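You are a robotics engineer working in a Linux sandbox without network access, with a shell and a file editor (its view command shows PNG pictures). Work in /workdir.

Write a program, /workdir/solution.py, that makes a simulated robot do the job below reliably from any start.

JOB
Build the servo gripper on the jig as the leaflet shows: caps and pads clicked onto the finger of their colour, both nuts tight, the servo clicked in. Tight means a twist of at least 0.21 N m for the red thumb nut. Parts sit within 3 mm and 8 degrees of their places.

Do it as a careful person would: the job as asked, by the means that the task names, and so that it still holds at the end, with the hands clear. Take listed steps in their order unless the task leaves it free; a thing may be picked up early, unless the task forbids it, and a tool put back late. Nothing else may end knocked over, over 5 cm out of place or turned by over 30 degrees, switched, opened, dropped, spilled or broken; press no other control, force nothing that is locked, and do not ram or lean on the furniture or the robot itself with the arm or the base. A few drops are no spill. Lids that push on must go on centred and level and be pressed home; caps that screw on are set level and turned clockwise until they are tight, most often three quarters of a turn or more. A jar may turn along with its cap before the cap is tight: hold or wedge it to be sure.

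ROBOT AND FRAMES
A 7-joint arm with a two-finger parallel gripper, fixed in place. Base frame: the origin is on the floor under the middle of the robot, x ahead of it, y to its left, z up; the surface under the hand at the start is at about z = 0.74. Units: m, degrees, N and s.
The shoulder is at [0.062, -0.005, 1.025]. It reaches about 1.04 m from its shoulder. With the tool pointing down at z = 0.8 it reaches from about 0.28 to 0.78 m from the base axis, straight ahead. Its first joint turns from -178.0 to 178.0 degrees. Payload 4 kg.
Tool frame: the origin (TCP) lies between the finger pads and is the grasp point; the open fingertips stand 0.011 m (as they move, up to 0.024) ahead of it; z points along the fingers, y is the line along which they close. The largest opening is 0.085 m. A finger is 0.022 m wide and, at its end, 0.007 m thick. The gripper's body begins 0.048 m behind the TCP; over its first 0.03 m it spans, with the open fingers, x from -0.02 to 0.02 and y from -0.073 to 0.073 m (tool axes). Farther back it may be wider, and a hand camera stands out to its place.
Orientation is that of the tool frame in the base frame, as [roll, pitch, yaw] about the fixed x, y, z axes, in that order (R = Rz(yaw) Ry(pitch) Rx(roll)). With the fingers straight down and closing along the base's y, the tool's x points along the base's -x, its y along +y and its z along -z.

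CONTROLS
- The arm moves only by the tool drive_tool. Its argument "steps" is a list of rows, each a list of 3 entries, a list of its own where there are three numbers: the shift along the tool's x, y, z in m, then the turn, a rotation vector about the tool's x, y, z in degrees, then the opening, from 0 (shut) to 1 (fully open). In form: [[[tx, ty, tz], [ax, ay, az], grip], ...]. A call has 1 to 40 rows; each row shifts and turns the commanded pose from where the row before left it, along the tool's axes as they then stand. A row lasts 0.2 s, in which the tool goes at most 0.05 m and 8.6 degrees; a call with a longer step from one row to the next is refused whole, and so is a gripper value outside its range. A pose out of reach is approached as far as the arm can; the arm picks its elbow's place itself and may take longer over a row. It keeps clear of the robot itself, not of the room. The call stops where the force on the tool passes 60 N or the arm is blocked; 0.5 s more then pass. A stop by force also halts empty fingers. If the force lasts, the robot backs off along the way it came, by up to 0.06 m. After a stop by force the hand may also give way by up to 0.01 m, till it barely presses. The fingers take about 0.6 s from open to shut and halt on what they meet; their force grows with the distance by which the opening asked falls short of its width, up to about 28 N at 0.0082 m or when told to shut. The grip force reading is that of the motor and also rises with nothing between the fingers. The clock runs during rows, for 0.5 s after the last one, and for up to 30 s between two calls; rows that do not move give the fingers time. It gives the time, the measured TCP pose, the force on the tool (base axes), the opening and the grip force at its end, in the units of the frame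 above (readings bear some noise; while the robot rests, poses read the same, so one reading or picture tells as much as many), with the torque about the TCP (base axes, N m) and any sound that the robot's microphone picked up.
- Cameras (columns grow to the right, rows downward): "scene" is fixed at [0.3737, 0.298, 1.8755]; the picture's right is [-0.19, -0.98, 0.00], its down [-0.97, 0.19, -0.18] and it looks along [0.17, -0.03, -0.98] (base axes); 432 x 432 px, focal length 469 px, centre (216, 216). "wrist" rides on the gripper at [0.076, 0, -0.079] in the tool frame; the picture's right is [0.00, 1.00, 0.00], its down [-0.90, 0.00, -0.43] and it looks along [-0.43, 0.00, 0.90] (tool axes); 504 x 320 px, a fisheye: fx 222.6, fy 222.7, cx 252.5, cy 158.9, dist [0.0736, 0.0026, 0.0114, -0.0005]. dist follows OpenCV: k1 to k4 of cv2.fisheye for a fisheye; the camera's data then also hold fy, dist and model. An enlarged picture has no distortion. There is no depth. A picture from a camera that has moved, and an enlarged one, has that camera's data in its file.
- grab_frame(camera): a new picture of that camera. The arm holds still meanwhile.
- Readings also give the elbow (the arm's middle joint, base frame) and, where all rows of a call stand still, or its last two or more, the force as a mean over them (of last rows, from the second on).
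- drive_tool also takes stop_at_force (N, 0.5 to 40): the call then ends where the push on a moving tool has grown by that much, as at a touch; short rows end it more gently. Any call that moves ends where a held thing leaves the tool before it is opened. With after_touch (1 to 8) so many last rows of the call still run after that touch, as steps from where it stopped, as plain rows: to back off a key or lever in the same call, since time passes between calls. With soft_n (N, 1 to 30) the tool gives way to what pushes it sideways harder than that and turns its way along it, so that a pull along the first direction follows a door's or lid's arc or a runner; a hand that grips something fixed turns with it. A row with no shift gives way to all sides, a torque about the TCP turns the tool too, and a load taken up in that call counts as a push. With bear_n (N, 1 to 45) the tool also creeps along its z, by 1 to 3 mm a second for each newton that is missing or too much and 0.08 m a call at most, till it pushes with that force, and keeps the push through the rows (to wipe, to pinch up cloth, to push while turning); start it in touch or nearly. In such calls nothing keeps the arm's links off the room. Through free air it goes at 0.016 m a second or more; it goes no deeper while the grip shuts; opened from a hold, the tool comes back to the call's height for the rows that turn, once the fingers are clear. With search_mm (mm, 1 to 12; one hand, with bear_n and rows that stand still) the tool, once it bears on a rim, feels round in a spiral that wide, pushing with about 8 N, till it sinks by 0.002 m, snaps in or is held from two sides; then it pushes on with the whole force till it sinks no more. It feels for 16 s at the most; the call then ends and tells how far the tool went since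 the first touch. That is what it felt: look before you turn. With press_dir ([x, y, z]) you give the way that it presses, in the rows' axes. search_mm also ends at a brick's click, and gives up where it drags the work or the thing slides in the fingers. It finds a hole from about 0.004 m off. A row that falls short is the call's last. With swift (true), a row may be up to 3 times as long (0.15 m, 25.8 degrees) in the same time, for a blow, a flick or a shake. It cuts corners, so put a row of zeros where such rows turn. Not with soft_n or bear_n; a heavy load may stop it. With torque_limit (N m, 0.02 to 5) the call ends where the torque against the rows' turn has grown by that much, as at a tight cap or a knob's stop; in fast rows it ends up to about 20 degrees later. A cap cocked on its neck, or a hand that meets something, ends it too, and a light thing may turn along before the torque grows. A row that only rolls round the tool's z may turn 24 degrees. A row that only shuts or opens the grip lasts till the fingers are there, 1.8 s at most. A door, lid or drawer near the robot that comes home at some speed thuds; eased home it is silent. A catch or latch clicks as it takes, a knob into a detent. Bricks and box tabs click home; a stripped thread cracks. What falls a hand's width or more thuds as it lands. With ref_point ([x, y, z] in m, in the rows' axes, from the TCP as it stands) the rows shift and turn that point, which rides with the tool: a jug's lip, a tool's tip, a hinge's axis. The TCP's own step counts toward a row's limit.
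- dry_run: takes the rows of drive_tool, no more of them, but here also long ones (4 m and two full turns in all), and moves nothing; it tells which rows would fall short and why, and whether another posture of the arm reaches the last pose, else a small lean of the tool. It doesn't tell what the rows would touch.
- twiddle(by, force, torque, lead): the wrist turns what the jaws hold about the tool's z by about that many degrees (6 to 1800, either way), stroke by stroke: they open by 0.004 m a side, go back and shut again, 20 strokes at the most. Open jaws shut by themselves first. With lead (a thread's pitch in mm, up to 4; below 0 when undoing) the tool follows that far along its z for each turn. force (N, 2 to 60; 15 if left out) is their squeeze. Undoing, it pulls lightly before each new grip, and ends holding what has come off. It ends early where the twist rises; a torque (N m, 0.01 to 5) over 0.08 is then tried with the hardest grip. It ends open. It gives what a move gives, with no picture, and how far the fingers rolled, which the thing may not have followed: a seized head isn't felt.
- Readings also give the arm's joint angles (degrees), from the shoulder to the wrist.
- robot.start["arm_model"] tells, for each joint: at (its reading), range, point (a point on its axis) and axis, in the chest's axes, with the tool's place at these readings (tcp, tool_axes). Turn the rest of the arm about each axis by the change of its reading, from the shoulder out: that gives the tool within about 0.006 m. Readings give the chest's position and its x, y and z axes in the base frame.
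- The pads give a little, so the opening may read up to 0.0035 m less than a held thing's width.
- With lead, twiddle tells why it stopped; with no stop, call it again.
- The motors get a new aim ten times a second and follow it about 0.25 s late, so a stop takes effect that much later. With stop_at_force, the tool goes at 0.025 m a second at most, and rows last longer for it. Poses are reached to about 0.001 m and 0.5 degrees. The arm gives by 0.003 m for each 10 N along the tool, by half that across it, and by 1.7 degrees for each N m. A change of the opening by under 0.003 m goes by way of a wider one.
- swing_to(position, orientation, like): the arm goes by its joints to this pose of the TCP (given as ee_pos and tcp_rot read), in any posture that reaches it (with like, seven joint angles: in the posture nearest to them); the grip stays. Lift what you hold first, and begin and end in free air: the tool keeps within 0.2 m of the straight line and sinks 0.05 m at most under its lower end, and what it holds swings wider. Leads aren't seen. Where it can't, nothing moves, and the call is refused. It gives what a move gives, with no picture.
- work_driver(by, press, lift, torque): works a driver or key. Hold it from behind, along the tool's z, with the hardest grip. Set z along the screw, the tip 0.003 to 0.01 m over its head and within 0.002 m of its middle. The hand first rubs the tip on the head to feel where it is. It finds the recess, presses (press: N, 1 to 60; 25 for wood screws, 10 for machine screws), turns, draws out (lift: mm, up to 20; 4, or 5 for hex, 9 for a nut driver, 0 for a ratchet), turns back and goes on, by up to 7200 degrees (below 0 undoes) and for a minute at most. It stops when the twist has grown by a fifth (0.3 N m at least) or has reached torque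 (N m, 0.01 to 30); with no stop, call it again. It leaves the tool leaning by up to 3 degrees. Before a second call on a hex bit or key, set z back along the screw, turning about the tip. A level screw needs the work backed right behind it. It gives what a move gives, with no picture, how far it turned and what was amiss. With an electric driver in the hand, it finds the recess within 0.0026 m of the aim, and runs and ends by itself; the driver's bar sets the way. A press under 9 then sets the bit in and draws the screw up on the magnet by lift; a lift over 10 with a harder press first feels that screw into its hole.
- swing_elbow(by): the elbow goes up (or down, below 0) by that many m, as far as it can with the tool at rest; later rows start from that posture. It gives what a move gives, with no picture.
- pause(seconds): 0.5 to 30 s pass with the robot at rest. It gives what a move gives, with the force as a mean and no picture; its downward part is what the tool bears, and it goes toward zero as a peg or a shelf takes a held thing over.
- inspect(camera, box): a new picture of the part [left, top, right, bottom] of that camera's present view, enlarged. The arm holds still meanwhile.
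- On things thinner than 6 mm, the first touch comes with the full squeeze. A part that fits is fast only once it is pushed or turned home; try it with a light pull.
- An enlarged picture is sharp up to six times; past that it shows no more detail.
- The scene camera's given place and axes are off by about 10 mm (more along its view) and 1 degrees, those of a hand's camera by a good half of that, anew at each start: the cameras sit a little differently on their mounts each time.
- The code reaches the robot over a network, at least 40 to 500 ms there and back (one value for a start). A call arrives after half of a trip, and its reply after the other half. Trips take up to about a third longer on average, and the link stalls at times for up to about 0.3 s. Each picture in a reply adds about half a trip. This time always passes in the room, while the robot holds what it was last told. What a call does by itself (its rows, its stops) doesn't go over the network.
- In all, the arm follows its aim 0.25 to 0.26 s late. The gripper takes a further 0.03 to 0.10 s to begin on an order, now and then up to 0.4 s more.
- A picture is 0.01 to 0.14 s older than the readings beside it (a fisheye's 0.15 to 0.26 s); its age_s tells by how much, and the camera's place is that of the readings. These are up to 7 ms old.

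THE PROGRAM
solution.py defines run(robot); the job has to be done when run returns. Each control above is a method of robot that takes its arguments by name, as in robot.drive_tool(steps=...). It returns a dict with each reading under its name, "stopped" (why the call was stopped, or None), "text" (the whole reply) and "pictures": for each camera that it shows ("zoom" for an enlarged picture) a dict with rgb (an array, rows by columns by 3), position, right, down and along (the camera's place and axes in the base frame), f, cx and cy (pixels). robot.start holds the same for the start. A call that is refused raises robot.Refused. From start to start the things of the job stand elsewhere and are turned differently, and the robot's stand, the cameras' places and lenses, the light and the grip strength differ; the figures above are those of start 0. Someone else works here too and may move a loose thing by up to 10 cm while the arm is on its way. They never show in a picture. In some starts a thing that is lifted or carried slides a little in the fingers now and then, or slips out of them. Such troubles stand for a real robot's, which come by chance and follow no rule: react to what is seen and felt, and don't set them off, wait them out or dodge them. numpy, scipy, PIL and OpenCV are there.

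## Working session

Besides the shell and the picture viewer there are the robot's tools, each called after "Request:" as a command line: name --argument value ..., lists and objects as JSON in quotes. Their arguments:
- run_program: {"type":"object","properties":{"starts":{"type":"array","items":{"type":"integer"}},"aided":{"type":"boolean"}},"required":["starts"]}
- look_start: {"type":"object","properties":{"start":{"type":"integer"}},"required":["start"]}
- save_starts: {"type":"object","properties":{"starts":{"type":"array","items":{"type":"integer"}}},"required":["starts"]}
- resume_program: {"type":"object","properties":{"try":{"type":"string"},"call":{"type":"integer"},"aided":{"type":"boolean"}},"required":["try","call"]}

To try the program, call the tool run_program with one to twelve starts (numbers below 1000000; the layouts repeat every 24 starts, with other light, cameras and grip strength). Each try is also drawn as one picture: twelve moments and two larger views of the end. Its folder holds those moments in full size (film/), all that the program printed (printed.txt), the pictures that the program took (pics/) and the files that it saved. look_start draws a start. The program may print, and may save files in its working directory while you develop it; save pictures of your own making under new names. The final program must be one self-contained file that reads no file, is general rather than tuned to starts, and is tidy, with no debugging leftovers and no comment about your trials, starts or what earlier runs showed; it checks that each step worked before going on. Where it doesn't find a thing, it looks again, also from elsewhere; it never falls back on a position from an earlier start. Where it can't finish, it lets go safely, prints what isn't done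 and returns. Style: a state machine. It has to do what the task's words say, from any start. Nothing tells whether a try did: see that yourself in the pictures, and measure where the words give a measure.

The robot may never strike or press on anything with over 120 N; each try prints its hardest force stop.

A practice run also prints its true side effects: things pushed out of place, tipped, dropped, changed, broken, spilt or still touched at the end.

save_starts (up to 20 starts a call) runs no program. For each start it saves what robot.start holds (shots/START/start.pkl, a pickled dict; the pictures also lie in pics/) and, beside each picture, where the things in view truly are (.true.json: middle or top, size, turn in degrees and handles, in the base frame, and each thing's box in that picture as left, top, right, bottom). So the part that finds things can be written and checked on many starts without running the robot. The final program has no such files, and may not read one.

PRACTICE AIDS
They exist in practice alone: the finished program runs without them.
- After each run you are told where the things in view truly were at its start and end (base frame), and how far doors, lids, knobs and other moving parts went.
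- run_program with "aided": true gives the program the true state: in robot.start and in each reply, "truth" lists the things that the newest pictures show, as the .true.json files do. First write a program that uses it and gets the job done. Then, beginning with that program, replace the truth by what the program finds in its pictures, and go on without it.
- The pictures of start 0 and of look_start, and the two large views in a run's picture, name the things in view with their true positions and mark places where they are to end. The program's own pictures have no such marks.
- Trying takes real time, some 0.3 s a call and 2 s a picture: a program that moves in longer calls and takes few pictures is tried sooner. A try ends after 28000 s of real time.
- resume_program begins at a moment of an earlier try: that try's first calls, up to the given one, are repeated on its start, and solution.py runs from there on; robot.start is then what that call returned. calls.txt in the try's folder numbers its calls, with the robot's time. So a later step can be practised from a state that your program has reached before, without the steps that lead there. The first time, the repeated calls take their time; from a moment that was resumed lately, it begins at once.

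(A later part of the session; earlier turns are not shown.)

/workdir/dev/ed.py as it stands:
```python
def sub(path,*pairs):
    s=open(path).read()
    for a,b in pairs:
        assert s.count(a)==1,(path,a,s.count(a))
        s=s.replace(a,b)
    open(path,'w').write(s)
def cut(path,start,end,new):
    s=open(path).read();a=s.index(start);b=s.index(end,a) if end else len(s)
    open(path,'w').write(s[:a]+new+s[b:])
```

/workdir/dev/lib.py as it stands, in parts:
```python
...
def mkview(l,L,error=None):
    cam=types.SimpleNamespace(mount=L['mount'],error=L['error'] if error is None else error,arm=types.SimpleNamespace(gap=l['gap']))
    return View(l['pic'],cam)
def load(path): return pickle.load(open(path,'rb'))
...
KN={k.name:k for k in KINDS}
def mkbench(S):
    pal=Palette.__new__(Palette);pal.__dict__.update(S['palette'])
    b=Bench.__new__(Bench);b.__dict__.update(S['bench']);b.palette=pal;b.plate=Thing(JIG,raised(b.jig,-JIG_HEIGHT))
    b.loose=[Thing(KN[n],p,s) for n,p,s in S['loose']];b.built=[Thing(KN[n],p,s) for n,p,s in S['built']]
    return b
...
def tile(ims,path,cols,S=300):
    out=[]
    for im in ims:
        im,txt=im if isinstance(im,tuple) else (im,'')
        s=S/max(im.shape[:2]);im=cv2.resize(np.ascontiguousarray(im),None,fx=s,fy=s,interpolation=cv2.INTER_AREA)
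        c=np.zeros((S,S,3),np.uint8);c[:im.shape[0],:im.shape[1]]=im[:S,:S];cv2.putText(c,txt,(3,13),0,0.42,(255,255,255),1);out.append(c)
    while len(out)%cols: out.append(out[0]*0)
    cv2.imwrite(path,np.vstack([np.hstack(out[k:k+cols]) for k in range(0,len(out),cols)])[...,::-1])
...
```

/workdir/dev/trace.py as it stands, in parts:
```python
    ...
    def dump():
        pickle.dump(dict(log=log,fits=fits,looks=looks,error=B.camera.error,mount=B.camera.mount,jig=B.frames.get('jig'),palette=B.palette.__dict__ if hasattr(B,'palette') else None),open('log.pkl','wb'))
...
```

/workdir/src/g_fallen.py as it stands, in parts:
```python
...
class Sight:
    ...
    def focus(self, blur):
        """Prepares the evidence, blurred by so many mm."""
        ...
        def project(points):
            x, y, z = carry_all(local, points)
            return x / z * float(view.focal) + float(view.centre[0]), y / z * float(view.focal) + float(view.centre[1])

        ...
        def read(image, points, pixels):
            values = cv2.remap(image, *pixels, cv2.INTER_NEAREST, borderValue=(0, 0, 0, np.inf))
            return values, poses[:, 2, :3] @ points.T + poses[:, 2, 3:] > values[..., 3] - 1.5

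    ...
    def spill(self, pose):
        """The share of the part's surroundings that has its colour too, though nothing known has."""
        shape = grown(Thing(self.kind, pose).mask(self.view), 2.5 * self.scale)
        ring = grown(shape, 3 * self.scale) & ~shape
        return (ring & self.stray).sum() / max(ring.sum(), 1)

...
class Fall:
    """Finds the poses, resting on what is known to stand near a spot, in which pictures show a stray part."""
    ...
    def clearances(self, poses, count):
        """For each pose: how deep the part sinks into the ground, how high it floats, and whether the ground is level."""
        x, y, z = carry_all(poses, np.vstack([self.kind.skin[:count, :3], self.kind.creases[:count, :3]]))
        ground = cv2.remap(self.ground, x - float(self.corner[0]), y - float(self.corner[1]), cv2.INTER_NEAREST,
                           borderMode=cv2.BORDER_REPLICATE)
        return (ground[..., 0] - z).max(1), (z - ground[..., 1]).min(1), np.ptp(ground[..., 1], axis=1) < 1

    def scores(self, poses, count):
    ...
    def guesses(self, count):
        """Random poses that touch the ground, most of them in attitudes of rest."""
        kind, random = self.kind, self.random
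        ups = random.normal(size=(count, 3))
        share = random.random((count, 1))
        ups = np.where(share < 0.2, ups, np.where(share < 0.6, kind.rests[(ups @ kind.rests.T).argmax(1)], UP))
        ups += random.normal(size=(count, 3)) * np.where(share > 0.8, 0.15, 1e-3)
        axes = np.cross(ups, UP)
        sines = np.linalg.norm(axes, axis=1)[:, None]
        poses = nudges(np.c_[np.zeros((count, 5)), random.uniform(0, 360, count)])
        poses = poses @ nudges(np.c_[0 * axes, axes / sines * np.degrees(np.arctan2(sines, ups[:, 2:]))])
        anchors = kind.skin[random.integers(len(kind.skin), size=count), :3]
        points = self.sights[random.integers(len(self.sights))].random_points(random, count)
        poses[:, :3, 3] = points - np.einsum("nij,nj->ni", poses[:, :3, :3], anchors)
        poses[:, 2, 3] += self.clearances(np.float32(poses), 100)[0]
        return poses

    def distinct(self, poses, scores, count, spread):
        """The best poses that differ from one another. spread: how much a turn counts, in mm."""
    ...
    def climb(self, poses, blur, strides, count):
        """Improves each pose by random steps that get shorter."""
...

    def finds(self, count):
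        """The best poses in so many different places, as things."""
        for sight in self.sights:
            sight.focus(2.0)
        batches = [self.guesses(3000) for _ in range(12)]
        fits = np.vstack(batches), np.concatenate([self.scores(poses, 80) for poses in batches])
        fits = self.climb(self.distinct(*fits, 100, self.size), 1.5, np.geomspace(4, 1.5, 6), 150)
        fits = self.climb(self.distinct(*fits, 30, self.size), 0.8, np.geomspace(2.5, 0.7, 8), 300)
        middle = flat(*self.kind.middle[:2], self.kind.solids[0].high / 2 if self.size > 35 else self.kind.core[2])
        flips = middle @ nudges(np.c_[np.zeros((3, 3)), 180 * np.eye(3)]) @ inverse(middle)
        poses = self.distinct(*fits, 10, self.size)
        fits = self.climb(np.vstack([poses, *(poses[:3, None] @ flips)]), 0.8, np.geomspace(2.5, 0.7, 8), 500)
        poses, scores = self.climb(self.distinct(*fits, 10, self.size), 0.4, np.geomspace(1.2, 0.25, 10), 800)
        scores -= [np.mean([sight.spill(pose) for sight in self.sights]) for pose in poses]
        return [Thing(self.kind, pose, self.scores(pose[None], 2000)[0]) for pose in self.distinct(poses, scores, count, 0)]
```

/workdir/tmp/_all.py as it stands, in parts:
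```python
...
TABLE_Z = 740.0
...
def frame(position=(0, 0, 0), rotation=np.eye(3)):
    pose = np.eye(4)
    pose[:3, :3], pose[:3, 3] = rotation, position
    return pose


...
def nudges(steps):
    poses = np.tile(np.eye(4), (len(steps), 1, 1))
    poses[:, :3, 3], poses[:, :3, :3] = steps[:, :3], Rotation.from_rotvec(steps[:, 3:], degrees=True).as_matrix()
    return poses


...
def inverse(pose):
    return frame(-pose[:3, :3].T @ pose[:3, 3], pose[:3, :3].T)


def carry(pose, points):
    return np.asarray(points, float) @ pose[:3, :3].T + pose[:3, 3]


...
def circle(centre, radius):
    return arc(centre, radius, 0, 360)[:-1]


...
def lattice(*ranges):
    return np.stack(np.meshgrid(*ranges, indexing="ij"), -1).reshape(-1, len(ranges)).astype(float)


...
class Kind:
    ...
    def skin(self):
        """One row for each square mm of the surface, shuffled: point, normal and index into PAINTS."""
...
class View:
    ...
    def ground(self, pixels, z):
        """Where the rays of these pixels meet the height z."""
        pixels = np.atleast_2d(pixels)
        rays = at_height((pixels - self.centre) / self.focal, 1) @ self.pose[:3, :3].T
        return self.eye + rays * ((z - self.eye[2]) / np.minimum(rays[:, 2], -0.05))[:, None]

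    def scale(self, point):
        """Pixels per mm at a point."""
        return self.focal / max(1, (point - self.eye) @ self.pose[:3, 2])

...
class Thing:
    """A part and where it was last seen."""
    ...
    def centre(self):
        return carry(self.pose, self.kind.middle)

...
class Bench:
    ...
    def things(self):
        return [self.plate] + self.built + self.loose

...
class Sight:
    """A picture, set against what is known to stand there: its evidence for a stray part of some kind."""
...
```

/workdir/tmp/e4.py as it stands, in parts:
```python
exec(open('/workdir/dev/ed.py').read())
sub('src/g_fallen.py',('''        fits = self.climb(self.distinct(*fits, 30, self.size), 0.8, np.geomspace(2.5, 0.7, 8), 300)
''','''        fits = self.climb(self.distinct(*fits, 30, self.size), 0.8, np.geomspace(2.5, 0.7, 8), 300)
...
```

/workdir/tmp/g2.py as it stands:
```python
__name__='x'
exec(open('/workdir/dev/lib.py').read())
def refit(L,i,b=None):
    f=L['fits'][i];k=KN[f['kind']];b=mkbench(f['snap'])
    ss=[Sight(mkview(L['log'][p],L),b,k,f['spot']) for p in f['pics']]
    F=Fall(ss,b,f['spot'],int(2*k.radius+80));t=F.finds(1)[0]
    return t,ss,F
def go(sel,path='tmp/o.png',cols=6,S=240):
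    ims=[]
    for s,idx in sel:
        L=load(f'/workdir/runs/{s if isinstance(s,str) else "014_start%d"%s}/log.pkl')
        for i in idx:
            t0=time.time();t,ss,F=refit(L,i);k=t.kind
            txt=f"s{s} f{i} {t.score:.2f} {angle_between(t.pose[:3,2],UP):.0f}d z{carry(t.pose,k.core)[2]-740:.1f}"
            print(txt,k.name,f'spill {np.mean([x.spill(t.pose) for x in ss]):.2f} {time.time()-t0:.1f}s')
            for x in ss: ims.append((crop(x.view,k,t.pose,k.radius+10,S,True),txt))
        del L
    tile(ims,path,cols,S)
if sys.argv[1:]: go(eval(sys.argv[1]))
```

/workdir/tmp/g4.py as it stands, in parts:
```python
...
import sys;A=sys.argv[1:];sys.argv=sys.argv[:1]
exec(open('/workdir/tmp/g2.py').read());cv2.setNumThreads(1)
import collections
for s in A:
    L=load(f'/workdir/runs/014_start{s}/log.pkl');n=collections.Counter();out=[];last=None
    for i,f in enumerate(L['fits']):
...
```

View /workdir/tmp/o.png

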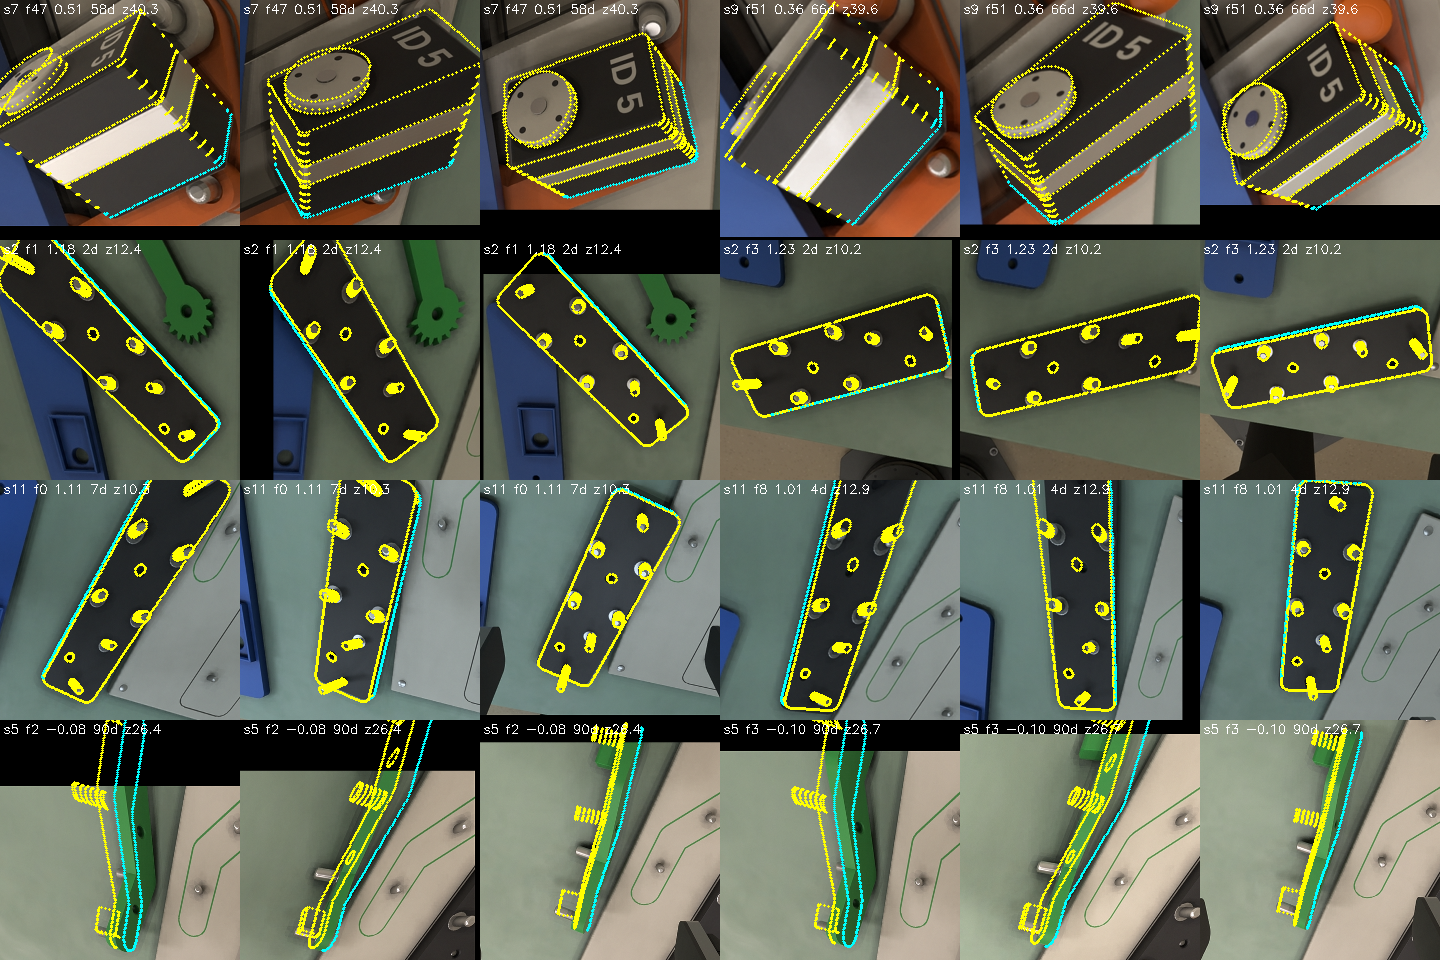

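```bash
cd /workdir && cat > tmp/e5.py <<'E'
exec(open('/workdir/dev/ed.py').read())
cut('src/g_fallen.py','''    def finds(self, count):''',None,'''    def variants(self, poses):
        """The poses that look much like these: rolled about the part's long axis, and turned end for end."""
        axes = np.linalg.svd(self.kind.skin[:2000, :3] - self.kind.core, full_matrices=False)[2]
        pivot = frame(self.kind.core, axes.T * np.linalg.det(axes))
        turns = nudges(lattice(0, 0, 0, range(0, 360, 45), 0, 0))[:, None] @ nudges(lattice(0, 0, 0, 0, 0, (0, 180)))
        return self.dropped(np.vstack(poses[:, None] @ pivot @ np.vstack(turns) @ inverse(pivot)))

    def finds(self, count):
        """The best poses in so many different places, as things."""
        for sight in self.sights:
            sight.focus(2.0)
        batches = [self.guesses(3000) for _ in range(12)]
        fits = np.vstack(batches), np.concatenate([self.scores(poses, 80) for poses in batches])
        fits = self.climb(self.distinct(*fits, 100, self.size), 1.5, np.geomspace(5, 1.5, 7), 150)
        poses = self.distinct(*fits, 20, self.size)
        fits = self.climb(np.vstack([poses, self.variants(poses[:3])]), 1.2, np.geomspace(4, 1, 9), 250)
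        fits = self.climb(self.distinct(*fits, 20, self.size), 0.8, np.geomspace(2, 0.7, 6), 400)
        poses, scores = self.climb(self.distinct(*fits, 10, self.size), 0.4, np.geomspace(1.2, 0.25, 12), 800)
        scores -= [np.mean([sight.spill(pose) for sight in self.sights]) for pose in poses]
        return [Thing(self.kind, pose, self.scores(pose[None], 2000)[0]) for pose in self.distinct(poses, scores, count, 0)]
''')
sub('src/g_fallen.py',('''        poses[:, 2, 3] += self.clearances(np.float32(poses), 100)[0]
        return poses
''','''        return self.dropped(poses)

    def dropped(self, poses):
        poses[:, 2, 3] += self.clearances(np.float32(poses), 100)[0]
        return poses
'''))
E
python3 tmp/e5.py; python3 tmp/g2.py "((7,(47,)),(9,(51,)),(2,(3,)),(11,(8,)),(5,(2,3,4)),(8,(69,)))"
```

```text
s7 f47 0.54 58d z39.6 servo spill 0.04 14.2s
s9 f51 0.42 65d z38.3 servo spill 0.05 11.0s
s2 f3 1.23 2d z9.9 palm spill 0.04 10.7s
s11 f8 0.98 1d z15.1 palm spill 0.10 10.1s
s5 f2 -0.07 90d z25.8 green finger spill 0.03 11.1s
s5 f3 -0.09 90d z26.5 green finger spill 0.02 11.2s
s5 f4 0.00 123d z22.5 green finger spill 0.02 11.0s
s8 f69 0.68 28d z47.4 cover spill 0.00 11.1s
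```

View /workdir/tmp/o.png

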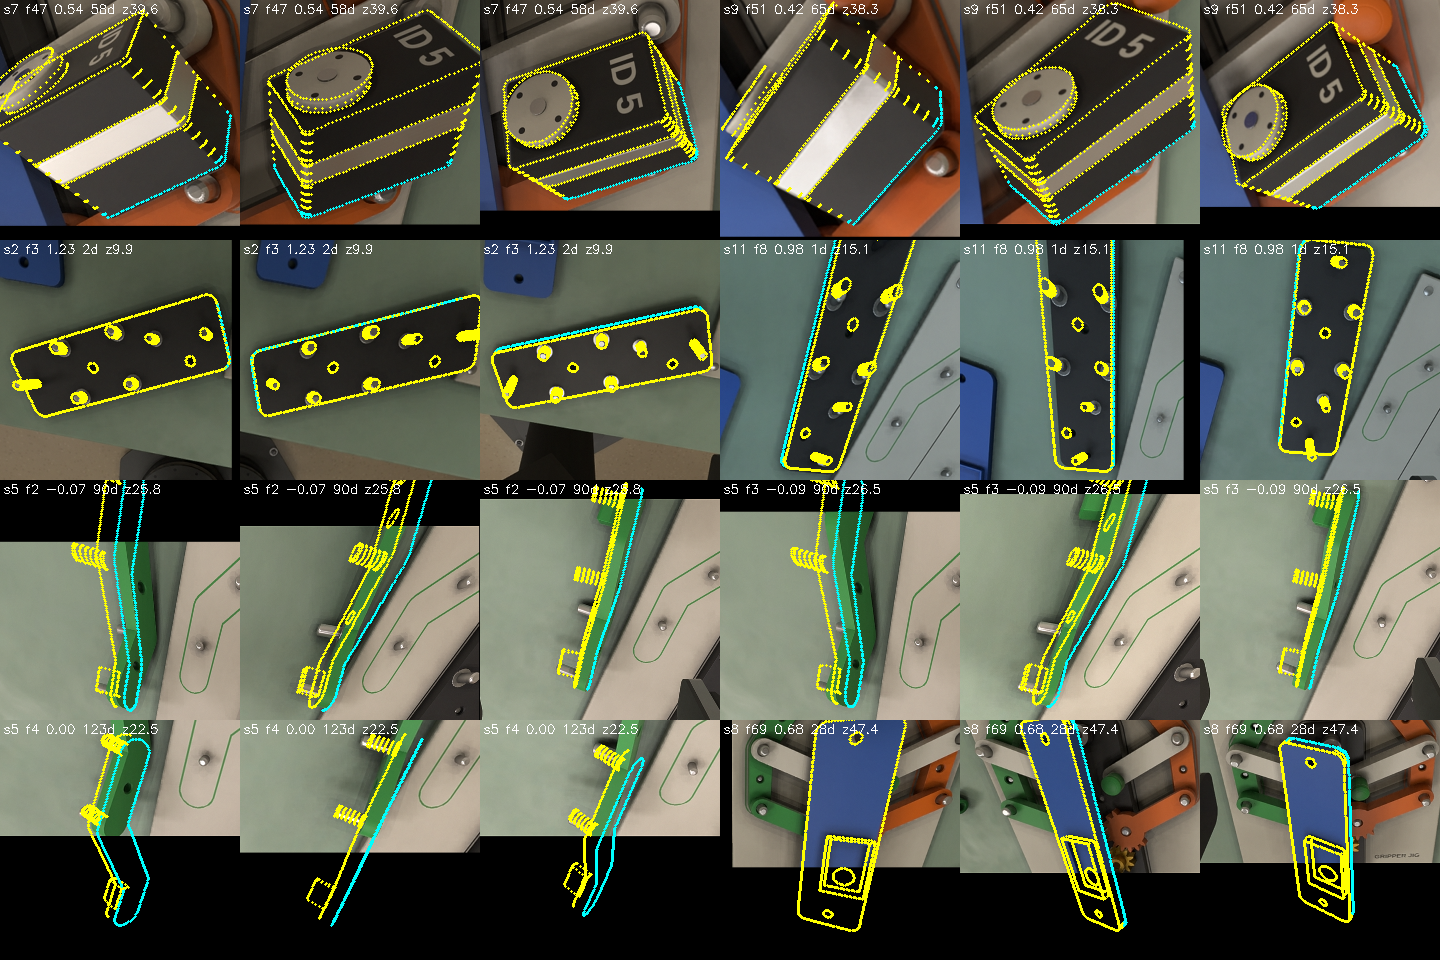

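```bash
cd /workdir && cat > tmp/g6.py <<'E'
import sys;A=sys.argv[1:];sys.argv=sys.argv[:1]
exec(open('/workdir/tmp/g2.py').read())
ims=[]
for s,i in ((5,2),(11,8)):
    L=load(f'/workdir/runs/014_start{s}/log.pkl');f=L['fits'][i];k=KN[f['kind']];b=mkbench(f['snap'])
    ss=[Sight(mkview(L['log'][p],L),b,k,f['spot']) for p in f['pics']]
    print([(t.kind.name,np.round(t.centre[:2]-f['spot'][:2])) for t in b.loose if np.linalg.norm(t.centre-f['spot'])<150])
    for x in ss[1:]: ims+= [x.view.rgb.astype(np.uint8),np.repeat(np.clip(x.paints[...,:1]*100+128,0,255),3,2).astype(np.uint8)]
tile(ims,'tmp/o.png',4,360)
E
python3 tmp/g6.py
```

```text
[('orange cap', array([ -64., -112.])), ('green gear arm', array([55., 63.]))]
[('cover', array([-108.,    4.]))]
```

View /workdir/tmp/o.png

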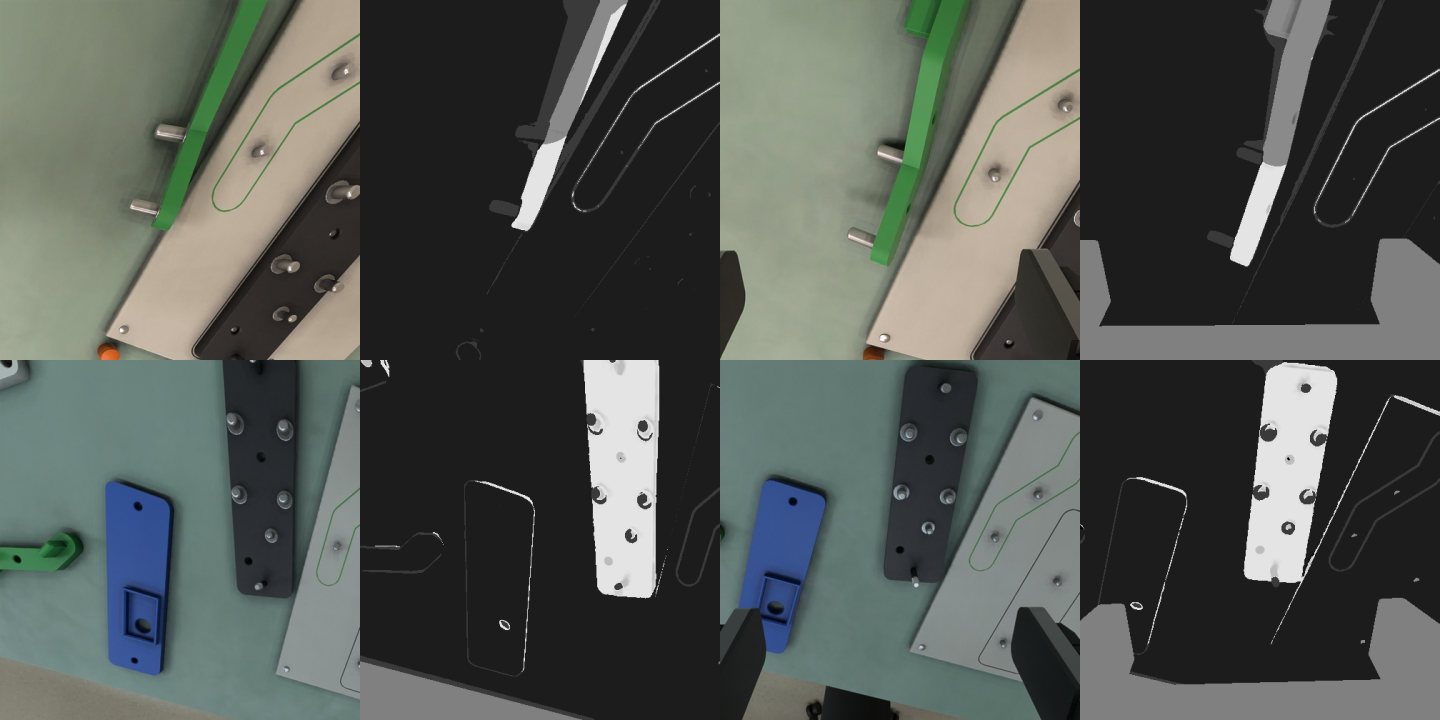

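```bash
cd /workdir && cat > tmp/e6.py <<'E'
exec(open('/workdir/dev/ed.py').read())
sub('src/g_fallen.py',('''        return (ground[..., 0] - z).max(1), (z - ground[..., 1]).min(1), np.ptp(ground[..., 1], axis=1) < 1
''','''        sunk = np.partition(ground[..., 0] - z, -1 - count // 25, axis=1)[:, -1 - count // 25]
        return sunk, (z - ground[..., 1]).min(1), np.ptp(ground[..., 1], axis=1) < 1
'''))
E
python3 tmp/e6.py; cat > tmp/g7.py <<'E'
import os;os.environ['OMP_NUM_THREADS']=os.environ['OPENBLAS_NUM_THREADS']='1'
import sys;A=sys.argv[1:];sys.argv=sys.argv[:1]
exec(open('/workdir/tmp/g2.py').read());cv2.setNumThreads(1)
for s in A:
    L=load(f'/workdir/runs/014_start{s}/log.pkl');out=[];seen=set()
    for lk in L['looks']:
        key=(lk['kind'],lk['snap']['done'])
        if key in seen: continue
        seen.add(key)
        k=KN[lk['kind']];b=mkbench(lk['snap']);v=mkview(L['log'][lk['pic']],L);t0=time.time()
        if s=='5': b.loose=[t for t in b.loose if t.kind.name!='green gear arm']
        spot=v.ground(v.centre,TABLE_Z)[0]
        T=Fall([Sight(v,b,k,spot)],b,spot,350).finds(3)
        im=v.rgb.astype(np.uint8).copy()
        for n,t in enumerate(T):
            p=v.project(carry(t.pose,k.core)).astype(int).tolist()
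            cv2.circle(im,p,int((k.radius+4)*v.scale(spot)),(255,255,0) if n==0 else (255,0,255),2 if t.score>0.15 else 1)
        out.append(dict(im=im,txt=f"s{s} {k.name[-6:]} "+' '.join(f'{t.score:.2f}' for t in T),t=time.time()-t0))
    pickle.dump(out,open(f'/workdir/tmp/relook{s}.pkl','wb'));del L
E
(python3 tmp/g7.py 1 5 7 9 > tmp/a.log 2>&1 &  python3 tmp/g7.py 2 8 10 11 > tmp/b.log 2>&1; wait); cat tmp/a.log tmp/b.log
cat > tmp/g5.py <<'E'
__name__='x'
exec(open('/workdir/dev/lib.py').read())
R=[r for s in (1,2,5,7,8,9,10,11) for r in load(f'/workdir/tmp/relook{s}.pkl')]
print(len(R),np.max([r['t'] for r in R]))
for n in range(0,len(R),49): tile([(r['im'],r['txt']) for r in R[n:n+49]],f'tmp/o{n//49}.png',7,240)
E
python3 tmp/g5.py
```

```text
79 7.6339499950408936
```

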